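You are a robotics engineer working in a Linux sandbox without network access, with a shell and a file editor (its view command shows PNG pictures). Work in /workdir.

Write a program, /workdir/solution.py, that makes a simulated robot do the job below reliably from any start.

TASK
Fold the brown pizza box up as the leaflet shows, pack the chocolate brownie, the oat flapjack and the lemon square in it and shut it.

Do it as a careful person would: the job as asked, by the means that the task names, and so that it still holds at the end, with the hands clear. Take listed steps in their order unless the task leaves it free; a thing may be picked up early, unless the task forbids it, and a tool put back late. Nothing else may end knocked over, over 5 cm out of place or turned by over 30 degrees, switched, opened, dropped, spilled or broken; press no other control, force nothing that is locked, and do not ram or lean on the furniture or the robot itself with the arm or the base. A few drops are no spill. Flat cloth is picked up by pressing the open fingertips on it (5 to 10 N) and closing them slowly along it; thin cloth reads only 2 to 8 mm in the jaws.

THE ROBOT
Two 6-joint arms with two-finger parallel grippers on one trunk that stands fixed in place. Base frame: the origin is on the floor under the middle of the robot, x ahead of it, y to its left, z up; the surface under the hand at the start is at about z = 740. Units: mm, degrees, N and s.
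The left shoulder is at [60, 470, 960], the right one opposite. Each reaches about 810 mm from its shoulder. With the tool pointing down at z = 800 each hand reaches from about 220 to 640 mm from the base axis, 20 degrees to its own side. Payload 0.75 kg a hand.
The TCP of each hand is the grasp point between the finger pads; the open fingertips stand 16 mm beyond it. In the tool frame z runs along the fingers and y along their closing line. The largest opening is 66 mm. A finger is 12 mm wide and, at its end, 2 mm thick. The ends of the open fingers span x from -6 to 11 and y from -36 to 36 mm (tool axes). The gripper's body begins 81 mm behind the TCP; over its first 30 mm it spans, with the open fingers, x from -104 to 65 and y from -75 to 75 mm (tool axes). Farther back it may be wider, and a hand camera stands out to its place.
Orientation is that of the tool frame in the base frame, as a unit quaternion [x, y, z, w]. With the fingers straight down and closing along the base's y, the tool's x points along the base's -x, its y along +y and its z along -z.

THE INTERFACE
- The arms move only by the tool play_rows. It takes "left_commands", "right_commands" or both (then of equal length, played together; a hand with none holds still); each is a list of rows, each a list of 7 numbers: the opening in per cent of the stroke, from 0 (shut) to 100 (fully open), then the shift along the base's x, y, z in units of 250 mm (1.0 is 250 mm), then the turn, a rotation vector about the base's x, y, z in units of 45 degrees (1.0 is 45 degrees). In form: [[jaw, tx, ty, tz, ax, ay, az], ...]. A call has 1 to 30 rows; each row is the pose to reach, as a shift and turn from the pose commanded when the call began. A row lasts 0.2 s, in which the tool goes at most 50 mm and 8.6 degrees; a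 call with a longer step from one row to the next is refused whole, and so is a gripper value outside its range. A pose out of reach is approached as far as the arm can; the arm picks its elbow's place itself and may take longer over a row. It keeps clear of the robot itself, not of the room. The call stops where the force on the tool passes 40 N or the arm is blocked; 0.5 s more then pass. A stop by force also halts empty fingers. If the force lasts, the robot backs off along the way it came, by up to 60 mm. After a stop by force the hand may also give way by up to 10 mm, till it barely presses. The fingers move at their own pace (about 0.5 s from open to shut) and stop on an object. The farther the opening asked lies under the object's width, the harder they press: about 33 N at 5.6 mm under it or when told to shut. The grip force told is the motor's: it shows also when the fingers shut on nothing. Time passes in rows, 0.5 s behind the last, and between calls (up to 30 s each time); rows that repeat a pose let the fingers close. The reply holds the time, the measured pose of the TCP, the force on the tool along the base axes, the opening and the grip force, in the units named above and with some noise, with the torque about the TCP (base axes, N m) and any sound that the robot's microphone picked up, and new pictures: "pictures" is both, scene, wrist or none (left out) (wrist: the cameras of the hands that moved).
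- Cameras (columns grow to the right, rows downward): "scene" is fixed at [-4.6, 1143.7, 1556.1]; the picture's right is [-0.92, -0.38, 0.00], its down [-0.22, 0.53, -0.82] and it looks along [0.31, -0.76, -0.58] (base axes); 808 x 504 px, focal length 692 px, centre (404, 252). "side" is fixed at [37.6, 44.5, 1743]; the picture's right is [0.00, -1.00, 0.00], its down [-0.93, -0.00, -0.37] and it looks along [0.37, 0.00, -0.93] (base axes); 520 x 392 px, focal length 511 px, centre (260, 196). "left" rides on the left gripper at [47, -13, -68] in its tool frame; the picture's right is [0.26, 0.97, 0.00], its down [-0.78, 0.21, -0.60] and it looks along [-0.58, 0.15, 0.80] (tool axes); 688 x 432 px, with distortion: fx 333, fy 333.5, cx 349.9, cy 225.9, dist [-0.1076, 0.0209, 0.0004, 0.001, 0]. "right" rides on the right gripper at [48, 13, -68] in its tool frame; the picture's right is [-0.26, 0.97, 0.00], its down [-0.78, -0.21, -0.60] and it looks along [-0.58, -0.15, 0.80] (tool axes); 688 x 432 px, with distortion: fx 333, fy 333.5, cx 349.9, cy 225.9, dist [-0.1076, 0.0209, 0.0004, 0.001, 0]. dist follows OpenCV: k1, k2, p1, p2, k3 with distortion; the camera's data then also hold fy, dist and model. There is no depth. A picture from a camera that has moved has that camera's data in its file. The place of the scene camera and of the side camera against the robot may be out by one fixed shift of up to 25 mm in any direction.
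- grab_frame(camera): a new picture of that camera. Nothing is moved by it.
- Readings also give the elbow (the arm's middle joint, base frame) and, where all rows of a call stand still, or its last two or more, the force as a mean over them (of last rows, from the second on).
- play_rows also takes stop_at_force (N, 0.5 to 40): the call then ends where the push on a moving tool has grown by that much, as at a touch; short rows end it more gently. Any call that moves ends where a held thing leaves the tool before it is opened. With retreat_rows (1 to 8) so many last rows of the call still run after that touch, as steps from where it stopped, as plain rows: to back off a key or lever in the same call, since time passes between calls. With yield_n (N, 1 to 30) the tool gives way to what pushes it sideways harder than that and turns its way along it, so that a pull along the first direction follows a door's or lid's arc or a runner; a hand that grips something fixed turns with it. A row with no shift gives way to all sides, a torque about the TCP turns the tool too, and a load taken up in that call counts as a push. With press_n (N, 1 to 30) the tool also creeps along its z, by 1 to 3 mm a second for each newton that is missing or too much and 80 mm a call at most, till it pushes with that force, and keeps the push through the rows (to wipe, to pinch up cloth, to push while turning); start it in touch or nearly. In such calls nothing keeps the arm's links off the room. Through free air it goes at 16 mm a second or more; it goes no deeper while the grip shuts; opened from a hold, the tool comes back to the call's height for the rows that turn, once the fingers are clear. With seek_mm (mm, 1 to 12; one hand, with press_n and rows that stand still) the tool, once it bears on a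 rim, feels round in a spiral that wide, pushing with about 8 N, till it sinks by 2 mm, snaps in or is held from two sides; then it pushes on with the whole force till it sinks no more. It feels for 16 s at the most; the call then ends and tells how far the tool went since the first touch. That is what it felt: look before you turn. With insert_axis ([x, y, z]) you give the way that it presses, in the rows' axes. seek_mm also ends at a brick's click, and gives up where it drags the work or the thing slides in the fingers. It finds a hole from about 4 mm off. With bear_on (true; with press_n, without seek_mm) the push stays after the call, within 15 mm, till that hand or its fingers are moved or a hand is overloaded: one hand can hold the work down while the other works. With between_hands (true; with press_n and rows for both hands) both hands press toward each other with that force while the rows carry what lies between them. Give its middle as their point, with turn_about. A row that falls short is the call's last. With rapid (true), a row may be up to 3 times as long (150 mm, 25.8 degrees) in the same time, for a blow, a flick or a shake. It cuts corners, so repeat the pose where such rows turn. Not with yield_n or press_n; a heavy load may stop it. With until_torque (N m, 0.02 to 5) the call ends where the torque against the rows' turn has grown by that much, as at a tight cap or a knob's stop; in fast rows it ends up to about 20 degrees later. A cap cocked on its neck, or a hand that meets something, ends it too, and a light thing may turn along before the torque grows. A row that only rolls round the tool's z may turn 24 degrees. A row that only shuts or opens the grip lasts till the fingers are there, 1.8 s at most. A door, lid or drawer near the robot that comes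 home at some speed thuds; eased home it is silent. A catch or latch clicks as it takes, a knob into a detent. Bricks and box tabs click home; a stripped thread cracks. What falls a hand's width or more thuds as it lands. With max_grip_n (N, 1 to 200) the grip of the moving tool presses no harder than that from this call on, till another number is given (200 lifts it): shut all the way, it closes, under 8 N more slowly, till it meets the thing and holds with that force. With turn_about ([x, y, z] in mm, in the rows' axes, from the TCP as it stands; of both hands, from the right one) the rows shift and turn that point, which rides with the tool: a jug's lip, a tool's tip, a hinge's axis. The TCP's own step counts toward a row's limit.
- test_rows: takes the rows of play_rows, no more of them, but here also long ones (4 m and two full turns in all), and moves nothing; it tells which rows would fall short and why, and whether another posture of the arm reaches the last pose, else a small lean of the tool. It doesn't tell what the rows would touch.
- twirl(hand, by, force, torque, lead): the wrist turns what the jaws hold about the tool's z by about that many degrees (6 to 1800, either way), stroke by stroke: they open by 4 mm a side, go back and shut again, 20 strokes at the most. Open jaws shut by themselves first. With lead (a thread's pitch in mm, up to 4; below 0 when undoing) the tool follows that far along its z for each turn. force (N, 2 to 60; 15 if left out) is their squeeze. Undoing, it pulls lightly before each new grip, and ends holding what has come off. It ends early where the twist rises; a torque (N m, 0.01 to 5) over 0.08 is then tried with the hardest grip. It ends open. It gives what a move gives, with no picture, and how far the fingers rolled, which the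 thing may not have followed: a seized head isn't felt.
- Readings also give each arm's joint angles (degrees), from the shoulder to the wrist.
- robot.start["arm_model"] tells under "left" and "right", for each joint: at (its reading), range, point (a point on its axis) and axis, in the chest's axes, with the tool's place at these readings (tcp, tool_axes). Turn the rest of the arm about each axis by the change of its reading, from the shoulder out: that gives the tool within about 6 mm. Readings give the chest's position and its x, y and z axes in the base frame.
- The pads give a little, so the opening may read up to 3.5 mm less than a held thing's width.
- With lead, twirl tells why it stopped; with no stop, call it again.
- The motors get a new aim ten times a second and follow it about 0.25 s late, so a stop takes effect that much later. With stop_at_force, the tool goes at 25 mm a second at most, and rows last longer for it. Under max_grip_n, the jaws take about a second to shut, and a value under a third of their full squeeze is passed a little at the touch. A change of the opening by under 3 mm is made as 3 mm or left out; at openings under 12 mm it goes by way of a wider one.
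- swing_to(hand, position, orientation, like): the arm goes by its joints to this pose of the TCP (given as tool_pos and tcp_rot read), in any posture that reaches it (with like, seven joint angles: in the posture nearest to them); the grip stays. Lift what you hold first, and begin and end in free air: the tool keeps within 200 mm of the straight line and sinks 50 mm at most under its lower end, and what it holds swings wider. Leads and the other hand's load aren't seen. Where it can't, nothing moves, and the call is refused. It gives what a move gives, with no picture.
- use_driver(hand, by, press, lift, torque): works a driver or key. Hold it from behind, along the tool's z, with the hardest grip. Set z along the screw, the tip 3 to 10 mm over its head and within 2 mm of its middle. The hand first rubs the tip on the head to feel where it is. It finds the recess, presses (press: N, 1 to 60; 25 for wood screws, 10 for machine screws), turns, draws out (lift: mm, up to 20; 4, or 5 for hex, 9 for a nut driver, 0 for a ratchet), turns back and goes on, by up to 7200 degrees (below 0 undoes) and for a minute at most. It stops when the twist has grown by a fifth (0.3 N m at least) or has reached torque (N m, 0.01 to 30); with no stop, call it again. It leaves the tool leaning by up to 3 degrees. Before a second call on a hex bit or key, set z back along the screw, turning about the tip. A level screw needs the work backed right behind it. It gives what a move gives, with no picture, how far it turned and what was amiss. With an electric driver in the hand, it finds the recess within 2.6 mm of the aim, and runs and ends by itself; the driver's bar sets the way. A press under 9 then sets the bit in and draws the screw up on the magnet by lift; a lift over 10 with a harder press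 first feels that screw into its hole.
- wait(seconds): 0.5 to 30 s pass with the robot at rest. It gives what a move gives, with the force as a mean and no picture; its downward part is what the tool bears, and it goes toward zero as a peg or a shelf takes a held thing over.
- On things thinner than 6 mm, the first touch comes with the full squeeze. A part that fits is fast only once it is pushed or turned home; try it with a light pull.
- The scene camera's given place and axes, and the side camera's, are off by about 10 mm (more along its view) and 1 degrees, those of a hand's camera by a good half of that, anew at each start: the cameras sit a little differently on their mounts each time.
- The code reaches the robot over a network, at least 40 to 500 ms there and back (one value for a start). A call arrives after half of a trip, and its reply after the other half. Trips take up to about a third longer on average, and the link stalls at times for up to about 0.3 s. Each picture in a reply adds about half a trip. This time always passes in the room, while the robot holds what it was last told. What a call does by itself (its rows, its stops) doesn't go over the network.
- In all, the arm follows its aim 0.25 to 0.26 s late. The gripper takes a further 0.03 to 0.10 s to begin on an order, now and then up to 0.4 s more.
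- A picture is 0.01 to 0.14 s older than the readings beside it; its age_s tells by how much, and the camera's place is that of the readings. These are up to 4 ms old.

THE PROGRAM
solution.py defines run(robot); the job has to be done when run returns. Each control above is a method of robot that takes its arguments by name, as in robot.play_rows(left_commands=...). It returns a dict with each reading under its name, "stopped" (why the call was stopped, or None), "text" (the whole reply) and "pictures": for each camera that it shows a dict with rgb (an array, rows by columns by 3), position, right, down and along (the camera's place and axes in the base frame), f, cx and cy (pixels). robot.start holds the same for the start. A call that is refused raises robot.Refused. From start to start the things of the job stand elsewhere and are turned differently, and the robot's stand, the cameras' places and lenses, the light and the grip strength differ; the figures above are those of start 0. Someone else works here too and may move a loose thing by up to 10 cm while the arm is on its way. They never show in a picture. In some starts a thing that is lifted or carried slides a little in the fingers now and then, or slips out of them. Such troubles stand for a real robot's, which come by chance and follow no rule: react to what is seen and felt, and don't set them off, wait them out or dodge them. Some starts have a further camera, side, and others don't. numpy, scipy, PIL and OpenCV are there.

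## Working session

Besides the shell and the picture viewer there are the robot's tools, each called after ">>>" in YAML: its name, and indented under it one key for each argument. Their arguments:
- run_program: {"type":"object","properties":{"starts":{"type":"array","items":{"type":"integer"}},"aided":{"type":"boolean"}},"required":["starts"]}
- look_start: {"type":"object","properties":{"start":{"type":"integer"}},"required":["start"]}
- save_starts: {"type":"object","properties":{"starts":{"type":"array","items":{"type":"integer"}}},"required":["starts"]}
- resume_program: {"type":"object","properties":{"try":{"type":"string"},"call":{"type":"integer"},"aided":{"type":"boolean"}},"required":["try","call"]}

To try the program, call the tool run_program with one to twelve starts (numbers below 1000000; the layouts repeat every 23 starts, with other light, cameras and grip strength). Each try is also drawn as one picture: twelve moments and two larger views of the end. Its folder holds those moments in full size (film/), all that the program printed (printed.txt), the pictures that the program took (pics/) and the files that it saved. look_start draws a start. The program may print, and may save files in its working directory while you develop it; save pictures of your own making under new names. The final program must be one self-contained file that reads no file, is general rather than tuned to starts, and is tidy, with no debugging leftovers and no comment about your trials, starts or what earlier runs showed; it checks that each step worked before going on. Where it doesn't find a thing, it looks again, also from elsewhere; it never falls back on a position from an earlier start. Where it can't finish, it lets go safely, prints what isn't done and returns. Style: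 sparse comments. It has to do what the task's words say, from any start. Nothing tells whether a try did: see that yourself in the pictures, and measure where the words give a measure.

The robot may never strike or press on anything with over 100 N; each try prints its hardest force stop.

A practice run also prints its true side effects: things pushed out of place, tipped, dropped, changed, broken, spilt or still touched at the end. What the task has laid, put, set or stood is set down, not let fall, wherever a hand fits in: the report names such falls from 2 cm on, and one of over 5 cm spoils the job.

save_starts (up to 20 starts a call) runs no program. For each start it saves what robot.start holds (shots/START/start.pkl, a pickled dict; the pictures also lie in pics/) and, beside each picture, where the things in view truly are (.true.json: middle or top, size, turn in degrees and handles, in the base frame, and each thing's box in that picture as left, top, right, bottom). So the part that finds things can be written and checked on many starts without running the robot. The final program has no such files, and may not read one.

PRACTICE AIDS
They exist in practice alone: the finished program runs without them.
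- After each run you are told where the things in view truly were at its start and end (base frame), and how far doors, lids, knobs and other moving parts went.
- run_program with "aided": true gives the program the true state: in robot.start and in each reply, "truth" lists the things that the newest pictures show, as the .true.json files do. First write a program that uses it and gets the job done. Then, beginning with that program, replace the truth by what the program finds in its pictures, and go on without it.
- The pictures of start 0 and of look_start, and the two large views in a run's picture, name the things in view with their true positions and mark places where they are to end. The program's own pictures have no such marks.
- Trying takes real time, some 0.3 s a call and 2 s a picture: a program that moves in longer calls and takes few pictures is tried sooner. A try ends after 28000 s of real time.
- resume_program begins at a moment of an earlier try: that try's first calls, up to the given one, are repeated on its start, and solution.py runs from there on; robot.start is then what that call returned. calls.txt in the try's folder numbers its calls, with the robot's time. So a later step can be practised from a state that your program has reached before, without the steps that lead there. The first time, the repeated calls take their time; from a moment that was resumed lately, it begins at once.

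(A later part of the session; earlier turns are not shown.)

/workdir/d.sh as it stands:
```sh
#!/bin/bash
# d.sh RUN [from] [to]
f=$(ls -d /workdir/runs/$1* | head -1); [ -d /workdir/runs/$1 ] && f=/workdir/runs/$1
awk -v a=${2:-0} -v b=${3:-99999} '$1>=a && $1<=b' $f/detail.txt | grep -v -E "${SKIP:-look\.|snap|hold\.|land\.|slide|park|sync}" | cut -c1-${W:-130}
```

>>> run_program:
  starts: [46,47,48,49,50,51,52,67]
  aided: true

```text
start 46: the program ran to its end; ended at 2024 s after 818 calls; force stops 1, the hardest at 40 N; side effects: none; picture: runs/106_start46/film.png
truly, at the start (base frame, mm): brown pizza box middle [359.0, 222.0, 741.0], turned -12.0 degrees; chocolate brownie middle [361.0, -261.0, 758.0], turned -26.0 degrees; brown pizza box inside top [359.0, 224.0, 743.0], turned -12.0 degrees; oat flapjack middle [403.0, -193.0, 757.0], turned -36.0 degrees; lemon square middle [445.0, -125.0, 757.0], turned -29.0 degrees; white serving board middle [403.0, -193.0, 744.0], turned -32.0 degrees; brown pizza box front wall middle [335.0, 112.0, 741.0], turned to -0.0 degrees (shut 90.0, open 0.0); brown pizza box wall top middle [329.0, 85.0, 741.0], turned to -0.0 degrees (shut 90.0, open 0.0); brown pizza box inner wall middle [323.0, 59.0, 741.0], turned to 0.0 degrees (shut 90.0, open 0.0); brown pizza box right front ear middle [440.0, 87.0, 741.0], turned to -0.0 degrees (shut 90.0, open 0.0); brown pizza box left front ear middle [229.0, 133.0, 741.0], turned to -0.0 degrees (shut 90.0, open 0.0); brown pizza box right side middle [464.0, 200.0, 741.0], turned to 0.0 degrees (shut 90.0, open 0.0); brown pizza box left side middle [253.0, 245.0, 741.0], turned to 0.0 degrees (shut 90.0, open 0.0); brown pizza box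 back wall middle [382.0, 333.0, 741.0], turned to -0.0 degrees (shut 90.0, open 0.0); brown pizza box right back ear middle [488.0, 310.0, 741.0], turned to 0.0 degrees (shut 90.0, open 0.0); brown pizza box left back ear middle [277.0, 355.0, 741.0], turned to 0.0 degrees (shut 90.0, open 0.0)
truly, at the end (base frame, mm): brown pizza box middle [371.0, 40.0, 741.0], turned 0.0 degrees; chocolate brownie middle [335.0, 24.0, 753.0], turned -89.0 degrees; brown pizza box inside top [371.0, 41.0, 743.0], turned 0.0 degrees; oat flapjack middle [402.0, 11.0, 752.0], turned -80.0 degrees; lemon square middle [369.0, 82.0, 752.0], turned 35.0 degrees; brown pizza box lid middle [371.0, 47.0, 789.0], turned to 93.1 degrees (shut 90.0, open 0.0); brown pizza box left lid wing middle [293.0, 44.0, 770.0], turned to 96.8 degrees (shut 90.0, open 0.0); brown pizza box left back ear middle [313.0, 126.0, 766.0], turned to 89.4 degrees (shut 90.0, open 0.0); brown pizza box left side middle [286.0, 40.0, 766.0], turned to 89.4 degrees (shut 90.0, open 0.0); brown pizza box back wall middle [370.0, 130.0, 766.0], turned to 87.4 degrees (shut 90.0, open 0.0); brown pizza box wall top middle [371.0, -46.0, 789.0], turned to 92.0 degrees (shut 90.0, open 0.0); brown pizza box right back ear middle [428.0, 126.0, 766.0], turned to 89.4 degrees (shut 90.0, open 0.0); brown pizza box left front ear middle [316.0, -46.0, 766.0], turned to 89.6 degrees (shut 90.0, open 0.0); brown pizza box right lid wing middle [448.0, 44.0, 770.0], turned to 96.9 degrees (shut 90.0, open 0.0); brown pizza box lid flap middle [371.0, -38.0, 768.0], turned to 86.5 degrees (shut 90.0, open 0.0); brown pizza box inner wall middle [371.0, -42.0, 766.0], turned to 87.1 degrees (shut 90.0, open 0.0)
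truly, parts that move: brown pizza box front wall turns from 90 (shut) to 0 (open) degrees: -0 at the start, -3.1 to 90.6 on the way, 89.4 at the end; brown pizza box wall top turns from 90 (shut) to 0 (open) degrees: -0 at the start, -0.3 to 100 on the way, 92 at the end; brown pizza box inner wall turns from 90 (shut) to 0 (open) degrees: 0 at the start, 0 to 109.9 on the way, 87.1 at the end; brown pizza box right front ear turns from 90 (shut) to 0 (open) degrees: -0 at the start, -12.2 to 150.5 on the way, 89.6 at the end; brown pizza box left front ear turns from 90 (shut) to 0 (open) degrees: -0 at the start, -27.8 to 154.9 on the way, 89.6 at the end; brown pizza box right side turns from 90 (shut) to 0 (open) degrees: 0 at the start, 0 to 142 on the way, 89.4 at the end; brown pizza box left side turns from 90 (shut) to 0 (open) degrees: 0 at the start, 0 to 148.1 on the way, 89.4 at the end; brown pizza box back wall turns from 90 (shut) to 0 (open) degrees: -0 at the start, -0.4 to 90.5 on the way, 87.4 at the end
68 survey; 185 the left hand was stopped:  40 N; 219 sides; 273 ears; 340 front_wall; 352 wall_top; 437 double_wall; 624 lid_edges; 659 back_wall; 770 pack; 818 shut;

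start 47: the program ran to its end; ended at 2027 s after 787 calls; force stops 0; side effects: none; picture: runs/106_start47/film.png
truly, at the start (base frame, mm): brown pizza box middle [517.0, 308.0, 741.0], turned -8.0 degrees; chocolate brownie middle [443.0, -53.0, 758.0], turned -121.0 degrees; brown pizza box inside top [517.0, 309.0, 743.0], turned -8.0 degrees; oat flapjack middle [507.0, -101.0, 757.0], turned -131.0 degrees; lemon square middle [571.0, -149.0, 757.0], turned -124.0 degrees; brown pizza box left front ear middle [393.0, 210.0, 741.0], turned to -0.0 degrees (shut 90.0, open 0.0); brown pizza box wall top middle [496.0, 168.0, 741.0], turned to -0.0 degrees (shut 90.0, open 0.0); brown pizza box front wall middle [500.0, 195.0, 741.0], turned to -0.0 degrees (shut 90.0, open 0.0); brown pizza box inner wall middle [492.0, 142.0, 741.0], turned to 0.0 degrees (shut 90.0, open 0.0); brown pizza box left side middle [410.0, 323.0, 741.0], turned to 0.0 degrees (shut 90.0, open 0.0); white serving board middle [507.0, -101.0, 744.0], turned -127.0 degrees; brown pizza box right front ear middle [607.0, 178.0, 741.0], turned to -0.0 degrees (shut 90.0, open 0.0); brown pizza box left back ear middle [426.0, 435.0, 741.0], turned to 0.0 degrees (shut 90.0, open 0.0); brown pizza box right side middle [624.0, 292.0, 741.0], turned to 0.0 degrees (shut 90.0, open 0.0); brown pizza box back wall middle [533.0, 420.0, 741.0], turned to -0.0 degrees (shut 90.0, open 0.0); brown pizza box right back ear middle [640.0, 403.0, 741.0], turned to 0.0 degrees (shut 90.0, open 0.0)
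truly, at the end (base frame, mm): brown pizza box middle [413.0, 119.0, 741.0], turned 1.0 degrees; chocolate brownie middle [430.0, 167.0, 753.0], turned -41.0 degrees; brown pizza box inside top [413.0, 120.0, 743.0], turned 1.0 degrees; oat flapjack middle [379.0, 106.0, 752.0], turned -88.0 degrees; lemon square middle [452.0, 89.0, 752.0], turned -96.0 degrees; brown pizza box left lid wing middle [335.0, 122.0, 770.0], turned to 95.9 degrees (shut 90.0, open 0.0); brown pizza box lid middle [413.0, 126.0, 788.0], turned to 93.2 degrees (shut 90.0, open 0.0); brown pizza box left side middle [329.0, 117.0, 766.0], turned to 89.4 degrees (shut 90.0, open 0.0); brown pizza box left back ear middle [355.0, 204.0, 766.0], turned to 89.6 degrees (shut 90.0, open 0.0); brown pizza box wall top middle [414.0, 33.0, 789.0], turned to 91.1 degrees (shut 90.0, open 0.0); brown pizza box back wall middle [412.0, 209.0, 766.0], turned to 87.5 degrees (shut 90.0, open 0.0); brown pizza box left front ear middle [359.0, 32.0, 766.0], turned to 89.6 degrees (shut 90.0, open 0.0); brown pizza box lid flap middle [414.0, 41.0, 768.0], turned to 86.5 degrees (shut 90.0, open 0.0); brown pizza box inner wall middle [414.0, 36.0, 766.0], turned to 88.0 degrees (shut 90.0, open 0.0); brown pizza box front wall middle [414.0, 29.0, 766.0], turned to 89.4 degrees (shut 90.0, open 0.0); brown pizza box right back ear middle [469.0, 205.0, 766.0], turned to 89.4 degrees (shut 90.0, open 0.0)
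truly, parts that move: brown pizza box left front ear turns from 90 (shut) to 0 (open) degrees: -0 at the start, -24.6 to 155.7 on the way, 89.6 at the end; brown pizza box wall top turns from 90 (shut) to 0 (open) degrees: -0 at the start, -0.3 to 98.9 on the way, 91.1 at the end; brown pizza box front wall turns from 90 (shut) to 0 (open) degrees: -0 at the start, -1.5 to 90.6 on the way, 89.4 at the end; brown pizza box inner wall turns from 90 (shut) to 0 (open) degrees: 0 at the start, 0 to 107 on the way, 88 at the end; brown pizza box left side turns from 90 (shut) to 0 (open) degrees: 0 at the start, 0 to 146.5 on the way, 89.4 at the end; brown pizza box right front ear turns from 90 (shut) to 0 (open) degrees: -0 at the start, -8.4 to 154.3 on the way, 89.6 at the end; brown pizza box left back ear turns from 90 (shut) to 0 (open) degrees: 0 at the start, -25 to 155.6 on the way, 89.6 at the end; brown pizza box right side turns from 90 (shut) to 0 (open) degrees: 0 at the start, 0 to 140.2 on the way, 89.4 at the end
68 survey; 202 sides; 247 ears; 308 front_wall; 320 wall_top; 374 double_wall; 585 lid_edges; 620 back_wall; 733 pack; 787 shut;

start 48: the program ran to its end; ended at 2322 s after 824 calls; force stops 2, the hardest at 40 N; side effects: none; picture: runs/106_start48/film.png
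truly, at the start (base frame, mm): brown pizza box middle [450.0, 213.0, 741.0], turned -1.0 degrees; chocolate brownie middle [446.0, -92.0, 758.0], turned -124.0 degrees; brown pizza box inside top [450.0, 215.0, 743.0], turned -1.0 degrees; oat flapjack middle [507.0, -143.0, 757.0], turned -134.0 degrees; lemon square middle [569.0, -194.0, 757.0], turned -127.0 degrees; white serving board middle [507.0, -143.0, 744.0], turned -130.0 degrees; brown pizza box left front ear middle [339.0, 101.0, 741.0], turned to -0.0 degrees (shut 90.0, open 0.0); brown pizza box left side middle [342.0, 216.0, 741.0], turned to 0.0 degrees (shut 90.0, open 0.0); brown pizza box inner wall middle [446.0, 46.0, 741.0], turned to 0.0 degrees (shut 90.0, open 0.0); brown pizza box wall top middle [447.0, 73.0, 741.0], turned to -0.0 degrees (shut 90.0, open 0.0); brown pizza box front wall middle [447.0, 100.0, 741.0], turned to -0.0 degrees (shut 90.0, open 0.0); brown pizza box left back ear middle [345.0, 328.0, 741.0], turned to 0.0 degrees (shut 90.0, open 0.0); brown pizza box back wall middle [452.0, 326.0, 741.0], turned to -0.0 degrees (shut 90.0, open 0.0); brown pizza box right front ear middle [555.0, 96.0, 741.0], turned to -0.0 degrees (shut 90.0, open 0.0); brown pizza box right side middle [558.0, 211.0, 741.0], turned to 0.0 degrees (shut 90.0, open 0.0); brown pizza box left lid wing middle [357.0, 440.0, 741.0], turned to 0.0 degrees (shut 90.0, open 0.0)
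truly, at the end (base frame, mm): brown pizza box middle [367.0, 76.0, 741.0], turned -1.0 degrees; chocolate brownie middle [408.0, 39.0, 753.0], turned -177.0 degrees; brown pizza box inside top [367.0, 77.0, 743.0], turned -1.0 degrees; oat flapjack middle [368.0, 115.0, 752.0], turned -108.0 degrees; lemon square middle [329.0, 44.0, 752.0], turned -92.0 degrees; brown pizza box lid middle [368.0, 83.0, 788.0], turned to 93.4 degrees (shut 90.0, open 0.0); brown pizza box left lid wing middle [290.0, 82.0, 770.0], turned to 96.0 degrees (shut 90.0, open 0.0); brown pizza box left back ear middle [312.0, 163.0, 766.0], turned to 89.6 degrees (shut 90.0, open 0.0); brown pizza box left side middle [283.0, 78.0, 766.0], turned to 89.5 degrees (shut 90.0, open 0.0); brown pizza box back wall middle [370.0, 166.0, 766.0], turned to 87.5 degrees (shut 90.0, open 0.0); brown pizza box wall top middle [365.0, -10.0, 789.0], turned to 91.6 degrees (shut 90.0, open 0.0); brown pizza box right back ear middle [427.0, 160.0, 766.0], turned to 89.8 degrees (shut 90.0, open 0.0); brown pizza box left front ear middle [310.0, -9.0, 766.0], turned to 89.6 degrees (shut 90.0, open 0.0); brown pizza box lid flap middle [365.0, -2.0, 767.0], turned to 86.3 degrees (shut 90.0, open 0.0); brown pizza box right lid wing middle [446.0, 78.0, 769.0], turned to 93.7 degrees (shut 90.0, open 0.0); brown pizza box inner wall middle [365.0, -6.0, 766.0], turned to 87.6 degrees (shut 90.0, open 0.0)
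truly, parts that move: brown pizza box left front ear turns from 90 (shut) to 0 (open) degrees: -0 at the start, -21.9 to 155.2 on the way, 89.6 at the end; brown pizza box left side turns from 90 (shut) to 0 (open) degrees: 0 at the start, 0 to 145.6 on the way, 89.5 at the end; brown pizza box inner wall turns from 90 (shut) to 0 (open) degrees: 0 at the start, -0.1 to 107.6 on the way, 87.6 at the end; brown pizza box wall top turns from 90 (shut) to 0 (open) degrees: -0 at the start, -0.3 to 97.5 on the way, 91.6 at the end; brown pizza box front wall turns from 90 (shut) to 0 (open) degrees: -0 at the start, -2.6 to 90.6 on the way, 89.4 at the end; brown pizza box left back ear turns from 90 (shut) to 0 (open) degrees: 0 at the start, -22.3 to 156.3 on the way, 89.6 at the end; brown pizza box back wall turns from 90 (shut) to 0 (open) degrees: -0 at the start, -0.8 to 90.5 on the way, 87.5 at the end; brown pizza box right front ear turns from 90 (shut) to 0 (open) degrees: -0 at the start, -9.4 to 149.3 on the way, 89.6 at the end
68 survey; 110 the left hand was stopped:  40 N; 201 sides; 245 ears; 345 front_wall; 357 wall_top; 411 double_wall; 598 the left hand was stopped:  40 N; 633 lid_edges; 668 back_wall; 780 pack; 824 shut;

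start 49: the program ran to its end; ended at 2454 s after 895 calls; force stops 1, the hardest at 40 N; side effects: none; picture: runs/106_start49/film.png
truly, at the start (base frame, mm): brown pizza box middle [434.0, 145.0, 741.0], turned 12.0 degrees; chocolate brownie middle [422.0, -262.0, 758.0], turned -17.0 degrees; brown pizza box inside top [433.0, 146.0, 743.0], turned 12.0 degrees; oat flapjack middle [454.0, -188.0, 757.0], turned -27.0 degrees; lemon square middle [486.0, -115.0, 757.0], turned -20.0 degrees; white serving board middle [454.0, -188.0, 744.0], turned -23.0 degrees; brown pizza box left front ear middle [351.0, 10.0, 741.0], turned to -0.0 degrees (shut 90.0, open 0.0); brown pizza box left side middle [328.0, 123.0, 741.0], turned to 0.0 degrees (shut 90.0, open 0.0); brown pizza box front wall middle [456.0, 34.0, 741.0], turned to -0.0 degrees (shut 90.0, open 0.0); brown pizza box wall top middle [462.0, 7.0, 741.0], turned to -0.0 degrees (shut 90.0, open 0.0); brown pizza box inner wall middle [467.0, -20.0, 741.0], turned to 0.0 degrees (shut 90.0, open 0.0); brown pizza box left back ear middle [305.0, 233.0, 741.0], turned to 0.0 degrees (shut 90.0, open 0.0); brown pizza box back wall middle [411.0, 256.0, 741.0], turned to -0.0 degrees (shut 90.0, open 0.0); brown pizza box right front ear middle [563.0, 54.0, 741.0], turned to -0.0 degrees (shut 90.0, open 0.0); brown pizza box right side middle [540.0, 166.0, 741.0], turned to 0.0 degrees (shut 90.0, open 0.0); brown pizza box right back ear middle [517.0, 277.0, 741.0], turned to 0.0 degrees (shut 90.0, open 0.0)
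truly, at the end (base frame, mm): brown pizza box middle [365.0, 45.0, 741.0], turned -1.0 degrees; chocolate brownie middle [345.0, 11.0, 753.0], turned 11.0 degrees; brown pizza box inside top [365.0, 47.0, 743.0], turned -1.0 degrees; oat flapjack middle [331.0, 81.0, 752.0], turned -105.0 degrees; lemon square middle [401.0, 49.0, 752.0], turned 71.0 degrees; brown pizza box lid middle [365.0, 52.0, 789.0], turned to 92.8 degrees (shut 90.0, open 0.0); brown pizza box left lid wing middle [286.0, 50.0, 770.0], turned to 91.2 degrees (shut 90.0, open 0.0); brown pizza box left back ear middle [309.0, 132.0, 766.0], turned to 90.0 degrees (shut 90.0, open 0.0); brown pizza box left side middle [281.0, 46.0, 766.0], turned to 89.2 degrees (shut 90.0, open 0.0); brown pizza box back wall middle [366.0, 136.0, 766.0], turned to 87.4 degrees (shut 90.0, open 0.0); brown pizza box wall top middle [365.0, -41.0, 789.0], turned to 90.6 degrees (shut 90.0, open 0.0); brown pizza box right back ear middle [423.0, 131.0, 766.0], turned to 89.7 degrees (shut 90.0, open 0.0); brown pizza box lid flap middle [365.0, -32.0, 769.0], turned to 86.8 degrees (shut 90.0, open 0.0); brown pizza box right lid wing middle [443.0, 49.0, 770.0], turned to 94.3 degrees (shut 90.0, open 0.0); brown pizza box left front ear middle [309.0, -40.0, 766.0], turned to 89.6 degrees (shut 90.0, open 0.0); brown pizza box inner wall middle [365.0, -37.0, 766.0], turned to 88.5 degrees (shut 90.0, open 0.0)
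truly, parts that move: brown pizza box left front ear turns from 90 (shut) to 0 (open) degrees: -0 at the start, -18.2 to 156.2 on the way, 89.6 at the end; brown pizza box left side turns from 90 (shut) to 0 (open) degrees: 0 at the start, 0 to 144.2 on the way, 89.2 at the end; brown pizza box front wall turns from 90 (shut) to 0 (open) degrees: -0 at the start, -3.2 to 90.4 on the way, 89.4 at the end; brown pizza box wall top turns from 90 (shut) to 0 (open) degrees: -0 at the start, -0.3 to 100.7 on the way, 90.6 at the end; brown pizza box inner wall turns from 90 (shut) to 0 (open) degrees: 0 at the start, -0.1 to 109.2 on the way, 88.5 at the end; brown pizza box left back ear turns from 90 (shut) to 0 (open) degrees: 0 at the start, -18.6 to 155.9 on the way, 90 at the end; brown pizza box back wall turns from 90 (shut) to 0 (open) degrees: -0 at the start, -0.2 to 90.5 on the way, 87.4 at the end; brown pizza box right front ear turns from 90 (shut) to 0 (open) degrees: -0 at the start, -14.2 to 151.5 on the way, 89.6 at the end
68 survey; 206 sides; 250 ears; 350 front_wall; 362 wall_top; 416 double_wall; 467 the left hand was stopped:  40 N; 612 lid_edges; 657 back_wall; 748 the right hand was stopped: stopped in row 5 (right hand): the held thing left the tool; the commanded pose is now the measured one; 792 the right hand was stopped: stopped in row 5 (right hand): the held thing left the tool; the commanded pose is now the measured one; 851 pack; 895 shut;

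start 50: the program ran to its end; ended at 1988 s after 768 calls; force stops 1, the hardest at 40 N; side effects: none; picture: runs/106_start50/film.png
truly, at the start (base frame, mm): brown pizza box middle [476.0, 265.0, 741.0], turned 30.0 degrees; chocolate brownie middle [655.0, -205.0, 758.0], turned 79.0 degrees; brown pizza box inside top [475.0, 267.0, 743.0], turned 30.0 degrees; oat flapjack middle [578.0, -182.0, 757.0], turned 69.0 degrees; lemon square middle [502.0, -159.0, 757.0], turned 76.0 degrees; brown pizza box left side middle [382.0, 212.0, 741.0], turned to 0.0 degrees (shut 90.0, open 0.0); brown pizza box left front ear middle [438.0, 112.0, 741.0], turned to -0.0 degrees (shut 90.0, open 0.0); brown pizza box left back ear middle [326.0, 310.0, 741.0], turned to 0.0 degrees (shut 90.0, open 0.0); brown pizza box front wall middle [532.0, 167.0, 741.0], turned to -0.0 degrees (shut 90.0, open 0.0); brown pizza box wall top middle [545.0, 143.0, 741.0], turned to -0.0 degrees (shut 90.0, open 0.0); brown pizza box inner wall middle [558.0, 120.0, 741.0], turned to 0.0 degrees (shut 90.0, open 0.0); brown pizza box back wall middle [420.0, 364.0, 741.0], turned to -0.0 degrees (shut 90.0, open 0.0); brown pizza box left lid wing middle [279.0, 412.0, 741.0], turned to 0.0 degrees (shut 90.0, open 0.0); white serving board middle [578.0, -182.0, 744.0], turned 73.0 degrees; brown pizza box right side middle [570.0, 319.0, 741.0], turned to -0.0 degrees (shut 90.0, open 0.0); brown pizza box right front ear middle [626.0, 219.0, 741.0], turned to -0.0 degrees (shut 90.0, open 0.0)
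truly, at the end (base frame, mm): brown pizza box middle [402.0, 1.0, 741.0], turned 1.0 degrees; chocolate brownie middle [437.0, 26.0, 753.0], turned 93.0 degrees; brown pizza box inside top [402.0, 2.0, 743.0], turned 1.0 degrees; oat flapjack middle [367.0, 39.0, 752.0], turned 99.0 degrees; lemon square middle [384.0, -32.0, 752.0], turned 94.0 degrees; brown pizza box lid middle [402.0, 8.0, 789.0], turned to 93.1 degrees (shut 90.0, open 0.0); brown pizza box left lid wing middle [324.0, 4.0, 770.0], turned to 96.4 degrees (shut 90.0, open 0.0); brown pizza box left back ear middle [343.0, 86.0, 766.0], turned to 89.5 degrees (shut 90.0, open 0.0); brown pizza box left side middle [317.0, -1.0, 766.0], turned to 89.5 degrees (shut 90.0, open 0.0); brown pizza box back wall middle [400.0, 91.0, 766.0], turned to 87.4 degrees (shut 90.0, open 0.0); brown pizza box wall top middle [403.0, -85.0, 789.0], turned to 92.2 degrees (shut 90.0, open 0.0); brown pizza box left front ear middle [348.0, -86.0, 766.0], turned to 89.6 degrees (shut 90.0, open 0.0); brown pizza box right back ear middle [458.0, 88.0, 766.0], turned to 89.4 degrees (shut 90.0, open 0.0); brown pizza box lid flap middle [403.0, -77.0, 768.0], turned to 86.6 degrees (shut 90.0, open 0.0); brown pizza box inner wall middle [403.0, -82.0, 766.0], turned to 86.9 degrees (shut 90.0, open 0.0); brown pizza box front wall middle [403.0, -89.0, 766.0], turned to 89.4 degrees (shut 90.0, open 0.0)
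truly, parts that move: brown pizza box left side turns from 90 (shut) to 0 (open) degrees: 0 at the start, 0 to 144.2 on the way, 89.5 at the end; brown pizza box left front ear turns from 90 (shut) to 0 (open) degrees: -0 at the start, -18.5 to 155.5 on the way, 89.6 at the end; brown pizza box left back ear turns from 90 (shut) to 0 (open) degrees: 0 at the start, -18.8 to 156.2 on the way, 89.5 at the end; brown pizza box front wall turns from 90 (shut) to 0 (open) degrees: -0 at the start, -2.7 to 90.6 on the way, 89.4 at the end; brown pizza box wall top turns from 90 (shut) to 0 (open) degrees: -0 at the start, -0.3 to 96.3 on the way, 92.2 at the end; brown pizza box inner wall turns from 90 (shut) to 0 (open) degrees: 0 at the start, 0 to 109.5 on the way, 86.9 at the end; brown pizza box back wall turns from 90 (shut) to 0 (open) degrees: -0 at the start, -0.7 to 90.5 on the way, 87.4 at the end; brown pizza box left lid wing turns from 90 (shut) to 0 (open) degrees: 0 at the start, 0 to 162.6 on the way, 96.4 at the end
68 survey; 177 sides; 230 ears; 267 the left hand was stopped:  40 N; 297 front_wall; 309 wall_top; 363 double_wall; 548 lid_edges; 583 back_wall; 720 pack; 768 shut;

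start 51: the program ran to its end; ended at 2343 s after 877 calls; force stops 1, the hardest at 40 N; side effects: none; picture: runs/106_start51/film.png
truly, at the start (base frame, mm): brown pizza box middle [446.0, 151.0, 741.0], turned -17.0 degrees; chocolate brownie middle [581.0, -244.0, 758.0], turned 31.0 degrees; brown pizza box inside top [446.0, 153.0, 743.0], turned -17.0 degrees; oat flapjack middle [547.0, -172.0, 757.0], turned 21.0 degrees; lemon square middle [513.0, -99.0, 757.0], turned 28.0 degrees; brown pizza box left side middle [343.0, 184.0, 741.0], turned to 0.0 degrees (shut 90.0, open 0.0); white serving board middle [547.0, -172.0, 744.0], turned 25.0 degrees; brown pizza box inner wall middle [396.0, -9.0, 741.0], turned to 0.0 degrees (shut 90.0, open 0.0); brown pizza box left front ear middle [308.0, 74.0, 741.0], turned to -0.0 degrees (shut 90.0, open 0.0); brown pizza box wall top middle [404.0, 17.0, 741.0], turned to -0.0 degrees (shut 90.0, open 0.0); brown pizza box front wall middle [412.0, 43.0, 741.0], turned to -0.0 degrees (shut 90.0, open 0.0); brown pizza box left back ear middle [376.0, 291.0, 741.0], turned to 0.0 degrees (shut 90.0, open 0.0); brown pizza box right front ear middle [514.0, 9.0, 741.0], turned to -0.0 degrees (shut 90.0, open 0.0); brown pizza box back wall middle [480.0, 259.0, 741.0], turned to -0.0 degrees (shut 90.0, open 0.0); brown pizza box right side middle [549.0, 119.0, 741.0], turned to 0.0 degrees (shut 90.0, open 0.0); brown pizza box left lid wing middle [419.0, 395.0, 741.0], turned to 0.0 degrees (shut 90.0, open 0.0)
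truly, at the end (base frame, mm): brown pizza box middle [407.0, 110.0, 741.0], turned 0.0 degrees; chocolate brownie middle [370.0, 91.0, 753.0], turned 3.0 degrees; brown pizza box inside top [407.0, 112.0, 743.0], turned 0.0 degrees; oat flapjack middle [436.0, 80.0, 752.0], turned 58.0 degrees; lemon square middle [404.0, 149.0, 752.0], turned 47.0 degrees; brown pizza box left lid wing middle [329.0, 115.0, 769.0], turned to 94.1 degrees (shut 90.0, open 0.0); brown pizza box lid middle [407.0, 117.0, 788.0], turned to 93.6 degrees (shut 90.0, open 0.0); brown pizza box left side middle [323.0, 110.0, 766.0], turned to 89.4 degrees (shut 90.0, open 0.0); brown pizza box left back ear middle [350.0, 196.0, 766.0], turned to 89.4 degrees (shut 90.0, open 0.0); brown pizza box back wall middle [407.0, 200.0, 766.0], turned to 87.5 degrees (shut 90.0, open 0.0); brown pizza box wall top middle [407.0, 24.0, 790.0], turned to 90.5 degrees (shut 90.0, open 0.0); brown pizza box left front ear middle [352.0, 24.0, 766.0], turned to 89.6 degrees (shut 90.0, open 0.0); brown pizza box lid flap middle [407.0, 33.0, 767.0], turned to 86.1 degrees (shut 90.0, open 0.0); brown pizza box inner wall middle [407.0, 28.0, 766.0], turned to 88.7 degrees (shut 90.0, open 0.0); brown pizza box front wall middle [407.0, 21.0, 766.0], turned to 89.4 degrees (shut 90.0, open 0.0); brown pizza box right back ear middle [464.0, 196.0, 766.0], turned to 89.4 degrees (shut 90.0, open 0.0)
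truly, parts that move: brown pizza box left side turns from 90 (shut) to 0 (open) degrees: 0 at the start, 0 to 144 on the way, 89.4 at the end; brown pizza box inner wall turns from 90 (shut) to 0 (open) degrees: 0 at the start, 0 to 110.2 on the way, 88.7 at the end; brown pizza box left front ear turns from 90 (shut) to 0 (open) degrees: -0 at the start, -17.7 to 155.4 on the way, 89.6 at the end; brown pizza box wall top turns from 90 (shut) to 0 (open) degrees: -0 at the start, -0.3 to 100.8 on the way, 90.5 at the end; brown pizza box front wall turns from 90 (shut) to 0 (open) degrees: -0 at the start, -2.4 to 90.6 on the way, 89.4 at the end; brown pizza box left back ear turns from 90 (shut) to 0 (open) degrees: 0 at the start, -18.1 to 155.8 on the way, 89.4 at the end; brown pizza box right front ear turns from 90 (shut) to 0 (open) degrees: -0 at the start, -10.9 to 151.7 on the way, 89.6 at the end; brown pizza box back wall turns from 90 (shut) to 0 (open) degrees: -0 at the start, -0.4 to 90.5 on the way, 87.5 at the end
68 survey; 160 the left hand was stopped:  40 N; 219 sides; 263 ears; 331 front_wall; 343 wall_top; 424 double_wall; 675 lid_edges; 710 back_wall; 823 pack; 877 shut;

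start 52: the program ran to its end; ended at 2219 s after 923 calls; force stops 2, the hardest at 40 N; side effects: none; picture: runs/106_start52/film.png
truly, at the start (base frame, mm): brown pizza box middle [495.0, 247.0, 741.0], turned 20.0 degrees; chocolate brownie middle [468.0, -50.0, 758.0], turned -115.0 degrees; brown pizza box inside top [495.0, 249.0, 743.0], turned 20.0 degrees; oat flapjack middle [537.0, -91.0, 757.0], turned -125.0 degrees; lemon square middle [605.0, -132.0, 757.0], turned -118.0 degrees; brown pizza box left side middle [394.0, 210.0, 741.0], turned to 0.0 degrees (shut 90.0, open 0.0); brown pizza box left front ear middle [433.0, 102.0, 741.0], turned to -0.0 degrees (shut 90.0, open 0.0); brown pizza box left back ear middle [355.0, 316.0, 741.0], turned to 0.0 degrees (shut 90.0, open 0.0); brown pizza box front wall middle [534.0, 141.0, 741.0], turned to -0.0 degrees (shut 90.0, open 0.0); brown pizza box wall top middle [543.0, 115.0, 741.0], turned to -0.0 degrees (shut 90.0, open 0.0); brown pizza box back wall middle [457.0, 354.0, 741.0], turned to -0.0 degrees (shut 90.0, open 0.0); brown pizza box inner wall middle [553.0, 90.0, 741.0], turned to 0.0 degrees (shut 90.0, open 0.0); white serving board middle [537.0, -91.0, 744.0], turned -121.0 degrees; brown pizza box left lid wing middle [326.0, 425.0, 741.0], turned to 0.0 degrees (shut 90.0, open 0.0); brown pizza box right side middle [597.0, 284.0, 741.0], turned to 0.0 degrees (shut 90.0, open 0.0)
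truly, at the end (base frame, mm): brown pizza box middle [404.0, 121.0, 741.0], turned 1.0 degrees; chocolate brownie middle [423.0, 169.0, 753.0], turned -40.0 degrees; brown pizza box inside top [404.0, 123.0, 743.0], turned 1.0 degrees; oat flapjack middle [371.0, 108.0, 752.0], turned -81.0 degrees; lemon square middle [442.0, 91.0, 752.0], turned -90.0 degrees; brown pizza box left lid wing middle [327.0, 123.0, 769.0], turned to 96.2 degrees (shut 90.0, open 0.0); brown pizza box lid middle [404.0, 127.0, 788.0], turned to 92.4 degrees (shut 90.0, open 0.0); brown pizza box left side middle [320.0, 120.0, 766.0], turned to 89.6 degrees (shut 90.0, open 0.0); brown pizza box left back ear middle [346.0, 206.0, 766.0], turned to 90.0 degrees (shut 90.0, open 0.0); brown pizza box back wall middle [403.0, 211.0, 766.0], turned to 88.8 degrees (shut 90.0, open 0.0); brown pizza box wall top middle [406.0, 35.0, 790.0], turned to 90.3 degrees (shut 90.0, open 0.0); brown pizza box left front ear middle [351.0, 35.0, 766.0], turned to 89.6 degrees (shut 90.0, open 0.0); brown pizza box lid flap middle [406.0, 43.0, 766.0], turned to 87.5 degrees (shut 90.0, open 0.0); brown pizza box inner wall middle [406.0, 39.0, 766.0], turned to 88.9 degrees (shut 90.0, open 0.0); brown pizza box front wall middle [406.0, 32.0, 766.0], turned to 89.4 degrees (shut 90.0, open 0.0); brown pizza box right back ear middle [460.0, 208.0, 766.0], turned to 89.5 degrees (shut 90.0, open 0.0)
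truly, parts that move: brown pizza box left side turns from 90 (shut) to 0 (open) degrees: 0 at the start, 0 to 138.8 on the way, 89.6 at the end; brown pizza box left front ear turns from 90 (shut) to 0 (open) degrees: -0 at the start, -6.4 to 155.1 on the way, 89.6 at the end; brown pizza box left back ear turns from 90 (shut) to 0 (open) degrees: 0 at the start, -6.5 to 155.5 on the way, 90 at the end; brown pizza box front wall turns from 90 (shut) to 0 (open) degrees: -0 at the start, -2.3 to 90.6 on the way, 89.4 at the end; brown pizza box wall top turns from 90 (shut) to 0 (open) degrees: -0 at the start, -0.3 to 99.1 on the way, 90.3 at the end; brown pizza box back wall turns from 90 (shut) to 0 (open) degrees: -0 at the start, -0.8 to 90.5 on the way, 88.8 at the end; brown pizza box inner wall turns from 90 (shut) to 0 (open) degrees: 0 at the start, -0.9 to 107 on the way, 88.9 at the end; brown pizza box left lid wing turns from 90 (shut) to 0 (open) degrees: 0 at the start, 0 to 160.5 on the way, 96.2 at the end
68 survey; 98 the left hand was stopped:  40 N; 118 the left hand was stopped:  40 N; 230 sides; 282 ears; 334 front_wall; 346 wall_top; 400 double_wall; 462 the box cannot be moved; 711 lid_edges; 756 back_wall; 869 pack; 923 shut;

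start 67: the program ran to its end; ended at 2557 s after 1014 calls; force stops 5, the hardest at 40 N; side effects: none; picture: runs/106_start67/film.png
truly, at the start (base frame, mm): brown pizza box middle [489.0, 234.0, 741.0], turned -3.0 degrees; chocolate brownie middle [441.0, -72.0, 758.0], turned -152.0 degrees; brown pizza box inside top [490.0, 236.0, 743.0], turned -3.0 degrees; oat flapjack middle [471.0, -146.0, 757.0], turned -162.0 degrees; lemon square middle [501.0, -220.0, 757.0], turned -155.0 degrees; white serving board middle [471.0, -146.0, 744.0], turned -158.0 degrees; brown pizza box left side middle [381.0, 239.0, 741.0], turned to 0.0 degrees (shut 90.0, open 0.0); brown pizza box left front ear middle [376.0, 124.0, 741.0], turned to -0.0 degrees (shut 90.0, open 0.0); brown pizza box inner wall middle [481.0, 66.0, 741.0], turned to 0.0 degrees (shut 90.0, open 0.0); brown pizza box front wall middle [484.0, 121.0, 741.0], turned to -0.0 degrees (shut 90.0, open 0.0); brown pizza box left back ear middle [387.0, 352.0, 741.0], turned to 0.0 degrees (shut 90.0, open 0.0); brown pizza box wall top middle [483.0, 93.0, 741.0], turned to -0.0 degrees (shut 90.0, open 0.0); brown pizza box back wall middle [495.0, 347.0, 741.0], turned to -0.0 degrees (shut 90.0, open 0.0); brown pizza box right side middle [597.0, 229.0, 741.0], turned to 0.0 degrees (shut 90.0, open 0.0); brown pizza box right front ear middle [592.0, 114.0, 741.0], turned to -0.0 degrees (shut 90.0, open 0.0); brown pizza box left lid wing middle [402.0, 463.0, 741.0], turned to 0.0 degrees (shut 90.0, open 0.0)
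truly, at the end (base frame, mm): brown pizza box middle [394.0, 103.0, 741.0], turned -1.0 degrees; chocolate brownie middle [428.0, 66.0, 753.0], turned -95.0 degrees; brown pizza box inside top [394.0, 105.0, 743.0], turned -1.0 degrees; oat flapjack middle [391.0, 142.0, 752.0], turned -118.0 degrees; lemon square middle [354.0, 69.0, 752.0], turned -180.0 degrees; brown pizza box lid middle [394.0, 110.0, 789.0], turned to 92.6 degrees (shut 90.0, open 0.0); brown pizza box left lid wing middle [316.0, 108.0, 771.0], turned to 95.5 degrees (shut 90.0, open 0.0); brown pizza box left side middle [310.0, 104.0, 766.0], turned to 89.9 degrees (shut 90.0, open 0.0); brown pizza box left back ear middle [338.0, 190.0, 766.0], turned to 89.4 degrees (shut 90.0, open 0.0); brown pizza box back wall middle [395.0, 193.0, 766.0], turned to 87.4 degrees (shut 90.0, open 0.0); brown pizza box wall top middle [393.0, 17.0, 789.0], turned to 90.7 degrees (shut 90.0, open 0.0); brown pizza box left front ear middle [338.0, 18.0, 766.0], turned to 89.6 degrees (shut 90.0, open 0.0); brown pizza box lid flap middle [393.0, 25.0, 770.0], turned to 87.0 degrees (shut 90.0, open 0.0); brown pizza box inner wall middle [393.0, 21.0, 766.0], turned to 88.4 degrees (shut 90.0, open 0.0); brown pizza box front wall middle [393.0, 14.0, 766.0], turned to 89.4 degrees (shut 90.0, open 0.0); brown pizza box right back ear middle [452.0, 188.0, 766.0], turned to 89.4 degrees (shut 90.0, open 0.0)
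truly, parts that move: brown pizza box left side turns from 90 (shut) to 0 (open) degrees: 0 at the start, 0 to 146.3 on the way, 89.9 at the end; brown pizza box left front ear turns from 90 (shut) to 0 (open) degrees: -0 at the start, -23.9 to 155.6 on the way, 89.6 at the end; brown pizza box inner wall turns from 90 (shut) to 0 (open) degrees: 0 at the start, -0.4 to 107.8 on the way, 88.4 at the end; brown pizza box front wall turns from 90 (shut) to 0 (open) degrees: -0 at the start, -2.2 to 90.5 on the way, 89.4 at the end; brown pizza box left back ear turns from 90 (shut) to 0 (open) degrees: 0 at the start, -24.3 to 155.7 on the way, 89.4 at the end; brown pizza box wall top turns from 90 (shut) to 0 (open) degrees: -0 at the start, -0.3 to 97.3 on the way, 90.7 at the end; brown pizza box back wall turns from 90 (shut) to 0 (open) degrees: -0 at the start, -0.9 to 90.5 on the way, 87.4 at the end; brown pizza box right side turns from 90 (shut) to 0 (open) degrees: 0 at the start, 0 to 145.3 on the way, 89.3 at the end
68 survey; 119 the left hand was stopped:  40 N; 139 the left hand was stopped:  40 N; 159 the left hand was stopped:  40 N; 180 the left hand was stopped:  40 N; 325 sides; 382 ears; 505 front_wall; 517 wall_top; 544 the right hand was stopped:  40 N; 629 double_wall; 803 lid_edges; 848 back_wall; 960 pack; 1014 shut;
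```

```bash
cd /workdir; for r in 46 48 49 50 51 52 67; do echo "-- $r"; grep -B2 STOP runs/106_start$r/detail.txt | grep -v '^--' | sed 's/stopped in row/row/; s/(left hand): the force on the tool passed its limit at//; s/STOP .*\] w[0-9/]* /STOP /' | cut -c1-110 | awk '{printf "%s | ", $0} /STOP/{print ""}'; done; grep -h -m3 'passed its limit' runs/106_start67/calls.txt runs/106_start67/printed.txt | cut -c1-400
```

```text
-- 46
111 sweep.touch.move l[-73   1   5] F[ 3  0 16] w66/0 | 112 sweep.rock.move l[-55   1  12] F[1 0 7] w21/4 LS=142 LFE=-14 LBE=-14 | 112 STOP row 23 (left hand): the held thing left the tool; the commanded pose is now the | 
183 sweep.touch.move l[74 21  5] F[-1  0 18] w66/0 | 184 sweep.rock.move l[57 22 13] F[2 0 2] w20/3 T 414,234,0 RS=137 RFE=-5 RBE=-5 | 184 STOP row 22  40 N (the reading | 
401 double_wall.roll.move r[ -2 -78  36] F[-8 -9 10] w38/0 LS=92 RS=89 FW=81 WT=51 IW=78 LFE=94 RFE=89 | 402 double_wall.roll.move r[ -5 -80  18] F[-5 -5  0] w32/1 LS=90 FW=88 WT=75 IW=80 LFE=90 | 402 STOP row 4 (right hand): the held thing left the tool; the commanded pose is now the | 
799 shut.tuck_lid.move r[ -3 -66  63] F[-1 -4  4] w32/2 LID=80 FL=105 | 800 shut.tuck_lid.move r[ -5 -68  63] F[1 1 0] w32/1 T 370,42,0 brow[-36 -15  13]-89 flap[ 31 -28  12]-80 LID= | 800 STOP row 6 (right hand): the held thing left the tool; the commanded pose is now the | 
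-- 48
108 stroke.roll.move l[-91  21   9] F[-1  0  8] w4/20 T 450,210,-3 z2 t1 LS=119 RS=1 | 109 stroke.rock.move l[-91  21   9] F[-4  1 -1] w10/2 T 452,210,-3 LS=113 | 109 STOP row 2  40 N (the readings | 
596 fold.stroke.grip l[  1 313   2] F[-1  1 27] w50/16 | 597 stroke.roll.move l[  0 315   9] F[0 0 4] w31/4 T 423,135,0 FL=49 | 597 STOP row 7  40 N (the readings | 
-- 49
465 stroke.roll.move l[-87 232  17] F[-7  2 21] w29/14 T 407,149,0 LW=68 | 466 stroke.rock.move l[-86 233  17] F[ 2 -1  3] w35/5 T 408,148,0 LW=52 RBE=90 | 466 STOP row 2  40 N (the readings | 
746 carry.carry.grip r[ 126 -162   13] F[-5 -6  3] w39/2 | 747 carry.carry.move r[ 124 -163   59] F[2 2 0] w16/0 squa[ 485 -115  757]-20 | 747 STOP row 5 (right hand): the held thing left the tool; the commanded pose is now the | 
790 carry.carry.grip r[ 125 -161   13] F[-4 -4  3] w39/2 squa[ 486 -114  757]-20 | 791 carry.carry.move r[ 123 -161   59] F[4 3 0] w13/0 squa[ 483 -115  757]-20 | 791 STOP row 5 (right hand): the held thing left the tool; the commanded pose is now the | 
-- 50
265 fold.stroke.grip l[ -19 -160    2] F[ 4 -5 19] w54/9 | 266 stroke.roll.move l[ -20 -157   14] F[-1 -1  2] w44/3 T 393,239,-1 WT=13 IW=37 | 266 STOP row 9  40 N (the readings | 
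749 shut.tuck_lid.move r[ -2 -66  63] F[-1 -3  4] w32/2 LID=82 FL=98 | 750 shut.tuck_lid.move r[ -3 -67  62] F[-2 -1  1] w32/0 T 401,3,1 brow[35 25 13]93 LID=83 FL=94 | 750 STOP row 3 (right hand): the held thing left the tool; the commanded pose is now the | 
-- 51
158 fold.stroke.grip l[102  20   3] F[-3  2 33] w59/16 | 159 stroke.roll.move l[97 20 15] F[-6  4  1] w47/0 T 420,235,0 RS=13 | 159 STOP row 10  40 N (the reading | 
-- 52
96 fold.stroke.grip l[-98  20   2] F[-4  5 26] w55/16 | 97 stroke.roll.move l[-99  20  10] F[ 5 -5  3] w40/5 T 501,250,19 LS=47 | 97 STOP row 8  40 N (the readings | 
116 fold.stroke.grip l[-98  20   2] F[-8  8 24] w57/14 | 117 stroke.roll.move l[-100   19   11] F[ 2 -2  6] w48/0 T 512,251,20 | 117 STOP row 8  40 N (the readings | 
-- 67
117 fold.stroke.grip l[-97  21   1] F[-9  4 25] w56/16 | 118 stroke.roll.move l[-98  21   8] F[ 2 -2  4] w44/4 T 446,302,-4 LS=45 | 118 STOP row 6  40 N (the readings | 
137 fold.stroke.grip l[-97  19   2] F[-6  1 25] w56/16 | 138 stroke.roll.move l[-98  19   8] F[4 0 4] w41/4 T 456,301,-4 LS=46 | 138 STOP row 7  40 N (the readings | 
157 fold.stroke.grip l[-97  20   2] F[-8  1 23] w55/14 LS=27 | 158 stroke.roll.move l[-99  19   9] F[ 0  0 16] w46/6 T 470,300,-4 | 158 STOP row 7  40 N (the readings | 
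178 stroke.roll.move l[-92  20  19] F[-7  2 17] w33/13 T 479,300,-3 LS=73 | 179 stroke.rock.move l[-91  21  20] F[-7  2  2] w38/2 T 483,300,-3 LS=62 | 179 STOP row 2  40 N (the readings | 
280 sweep.touch.move l[74 21  5] F[ 1  0 20] w66/0 | 281 sweep.rock.move l[58 21 14] F[ 2 -1  3] w32/0 T 408,233,-1 RS=123 | 281 STOP row 22 (left hand): the held thing left the tool; the commanded pose is now the | 
542 double_wall.roll.move r[ -2 -83  20] F[ 8 12  0] w20/24 FW=89 WT=96 IW=63 | 543 double_wall.roll.move r[ -1 -81  18] F[-5 -6  0] w24/2 IW=60 | 543 STOP row 3  40 N (the readings | 
```

```bash
cd /workdir; export SKIP='snap|hold\.|park|sync|gaze|slide\.(move|go)|hover|leave|peek.go'; W=150 ./d.sh 106_start49 738 800; echo; W=150 ./d.sh 106_start52 400 475 | grep -v land
```

```text
739 spot lemon square 12 err [2.1 1.5] z8 -0.3 1.00
739 carry lemon square [ 488.1 -113.5  748. ] right -20 0 [37.6 23.5] 93
741 carry.carry.go r[  78 -145  106] F[-6 -8  2] w66/0
742 carry.carry.move r[  79 -145  106] F[-6 -8  0] w66/0
743 spot lemon square 12 err [1.7 2.1] z8 -0.6 1.00
744 carry.carry.move r[ 116 -158   40] F[-7 -7  2] w60/0
745 carry.carry.move r[ 124 -162   13] F[-6 -6  3] w60/0
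746 carry.carry.grip r[ 126 -162   13] F[-5 -6  3] w39/2
747 carry.carry.move r[ 124 -163   59] F[2 2 0] w16/0 squa[ 485 -115  757]-20
747 STOP carry.carry.move r[ 124 -163   59] F[2 2 0] w16/0 stopped in row 5 (right hand): the held thing left the tool; the commanded pose is now the
748 carry.move.restore l[-33 329 263] F[ 2  0 -1] w66/0
748 the right hand was stopped: stopped in row 5 (right hand): the held thing left the tool; the commanded pose is now the measured one; trying again
751 retire.withdraw.move r[ 126 -160   66] F[ 1  2 -5] w0/18
752 retire.withdraw.move r[ 121 -157  105] F[ 1  1 -6] w0/19
753 retire.withdraw.move r[ 121 -156  190] F[ 1  1 -6] w0/19
759 see2 True 367,49,-0 
762 spot chocolate brownie 170 err [1.7 1.2] z3 -0.2 1.00
762 spot oat flapjack 170 err [2.4 0.3] z3 0.2 0.96
762 spot lemon square 170 err [2.3 1.2] z8 -1.9 1.00
764 spot chocolate brownie 12 err [1.4 2. ] z3 -0.3 1.00
766 spot oat flapjack 12 err [2.4 0.7] z3 0.9 1.00
768 spot lemon square 12 err [2.4 1.6] z8 -0.2 1.00
771 spot chocolate brownie 170 err [1.5 1.9] z3 -0.5 0.98
773 spot chocolate brownie 12 err [1.4 1.9] z3 -0.8 0.98
776 spot oat flapjack 170 err [2.1 0.7] z3 0.3 1.00
778 spot oat flapjack 12 err [2.3 1. ] z3 -0.2 1.00
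781 spot lemon square 170 err [2.7 0.8] z8 -0.0 1.00
783 spot lemon square 12 err [2.9 1.9] z8 -0.5 1.00
783 carry lemon square [ 487.9 -113.1  748. ] right -15 0 [37.6  4.5] 92
785 carry.carry.go r[  86 -148  110] F[-7 -9  2] w66/0
786 carry.carry.move r[  86 -147  110] F[-6 -7  1] w66/0
787 spot lemon square 12 err [2.7 2. ] z8 -0.4 1.00
788 carry.carry.move r[ 117 -158   42] F[-2 -2  2] w60/0
789 carry.carry.move r[ 123 -162   13] F[-7 -6  2] w60/0
790 carry.carry.grip r[ 125 -161   13] F[-4 -4  3] w39/2 squa[ 486 -114  757]-20
791 carry.carry.move r[ 123 -161   59] F[4 3 0] w13/0 squa[ 483 -115  757]-20
791 STOP carry.carry.move r[ 123 -161   59] F[4 3 0] w13/0 stopped in row 5 (right hand): the held thing left the tool; the commanded pose is now the
792 carry.move.restore l[-34 329 263] F[-1  0 -5] w66/0
792 the right hand was stopped: stopped in row 5 (right hand): the held thing left the tool; the commanded pose is now the measured one; trying again
795 retire.withdraw.move r[ 126 -158   66] F[ 1  1 -5] w0/26
796 retire.withdraw.move r[ 122 -156  106] F[ 2  3 -4] w0/26
797 retire.withdraw.move r[ 121 -156  190] F[ 2  3 -4] w0/26

400 see2 True 403,130,11 FW=90(89)
400 == double_wall box 403,130,11 LS=89 RS=89 FW=90 WT=90 IW=90 LFE=91 RFE=89 LBE=91 RBE=90
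410 see2 True 410,151,-9 
412 see1 True 410,152,-9 
415 fold.stroke.move l[-92 253   1] F[-6  0 18] w55/9 T 406,152,-9
416 stroke.roll.move l[-92 253   2] F[-3 -2 12] w55/9
417 fold.stroke.move l[-92 253   2] F[ 1 -1 18] w55/9 LW=1
418 fold.stroke.grip l[-92 253   2] F[-2 -2 20] w55/12
419 stroke.roll.move l[-87 253  10] F[-5  0  2] w9/0 T 403,154,-8 LW=0
420 stroke.rock.move l[-118  253    3] F[ 6  0 -3] w66/0
421 fold.stroke.move l[-103  252  117] F[ 0  0 -5] w66/0 T 403,155,-8
422 see1 True 406,154,-8 LW=-2(0)
432 see2 True 409,152,-9 
442 see2 True 409,152,-9 
452 see2 True 409,152,-9 
462 see2 True 409,152,-9 
462 the box cannot be moved; trying again
468 see2 True 409,152,-9 
470 see1 True 409,152,-9 
474 fold.stroke.move l[-92 232   2] F[-7  1 18] w54/9 T 405,152,-9
475 stroke.roll.move l[-92 232   2] F[-3 -1 11] w54/9 LW=2
```

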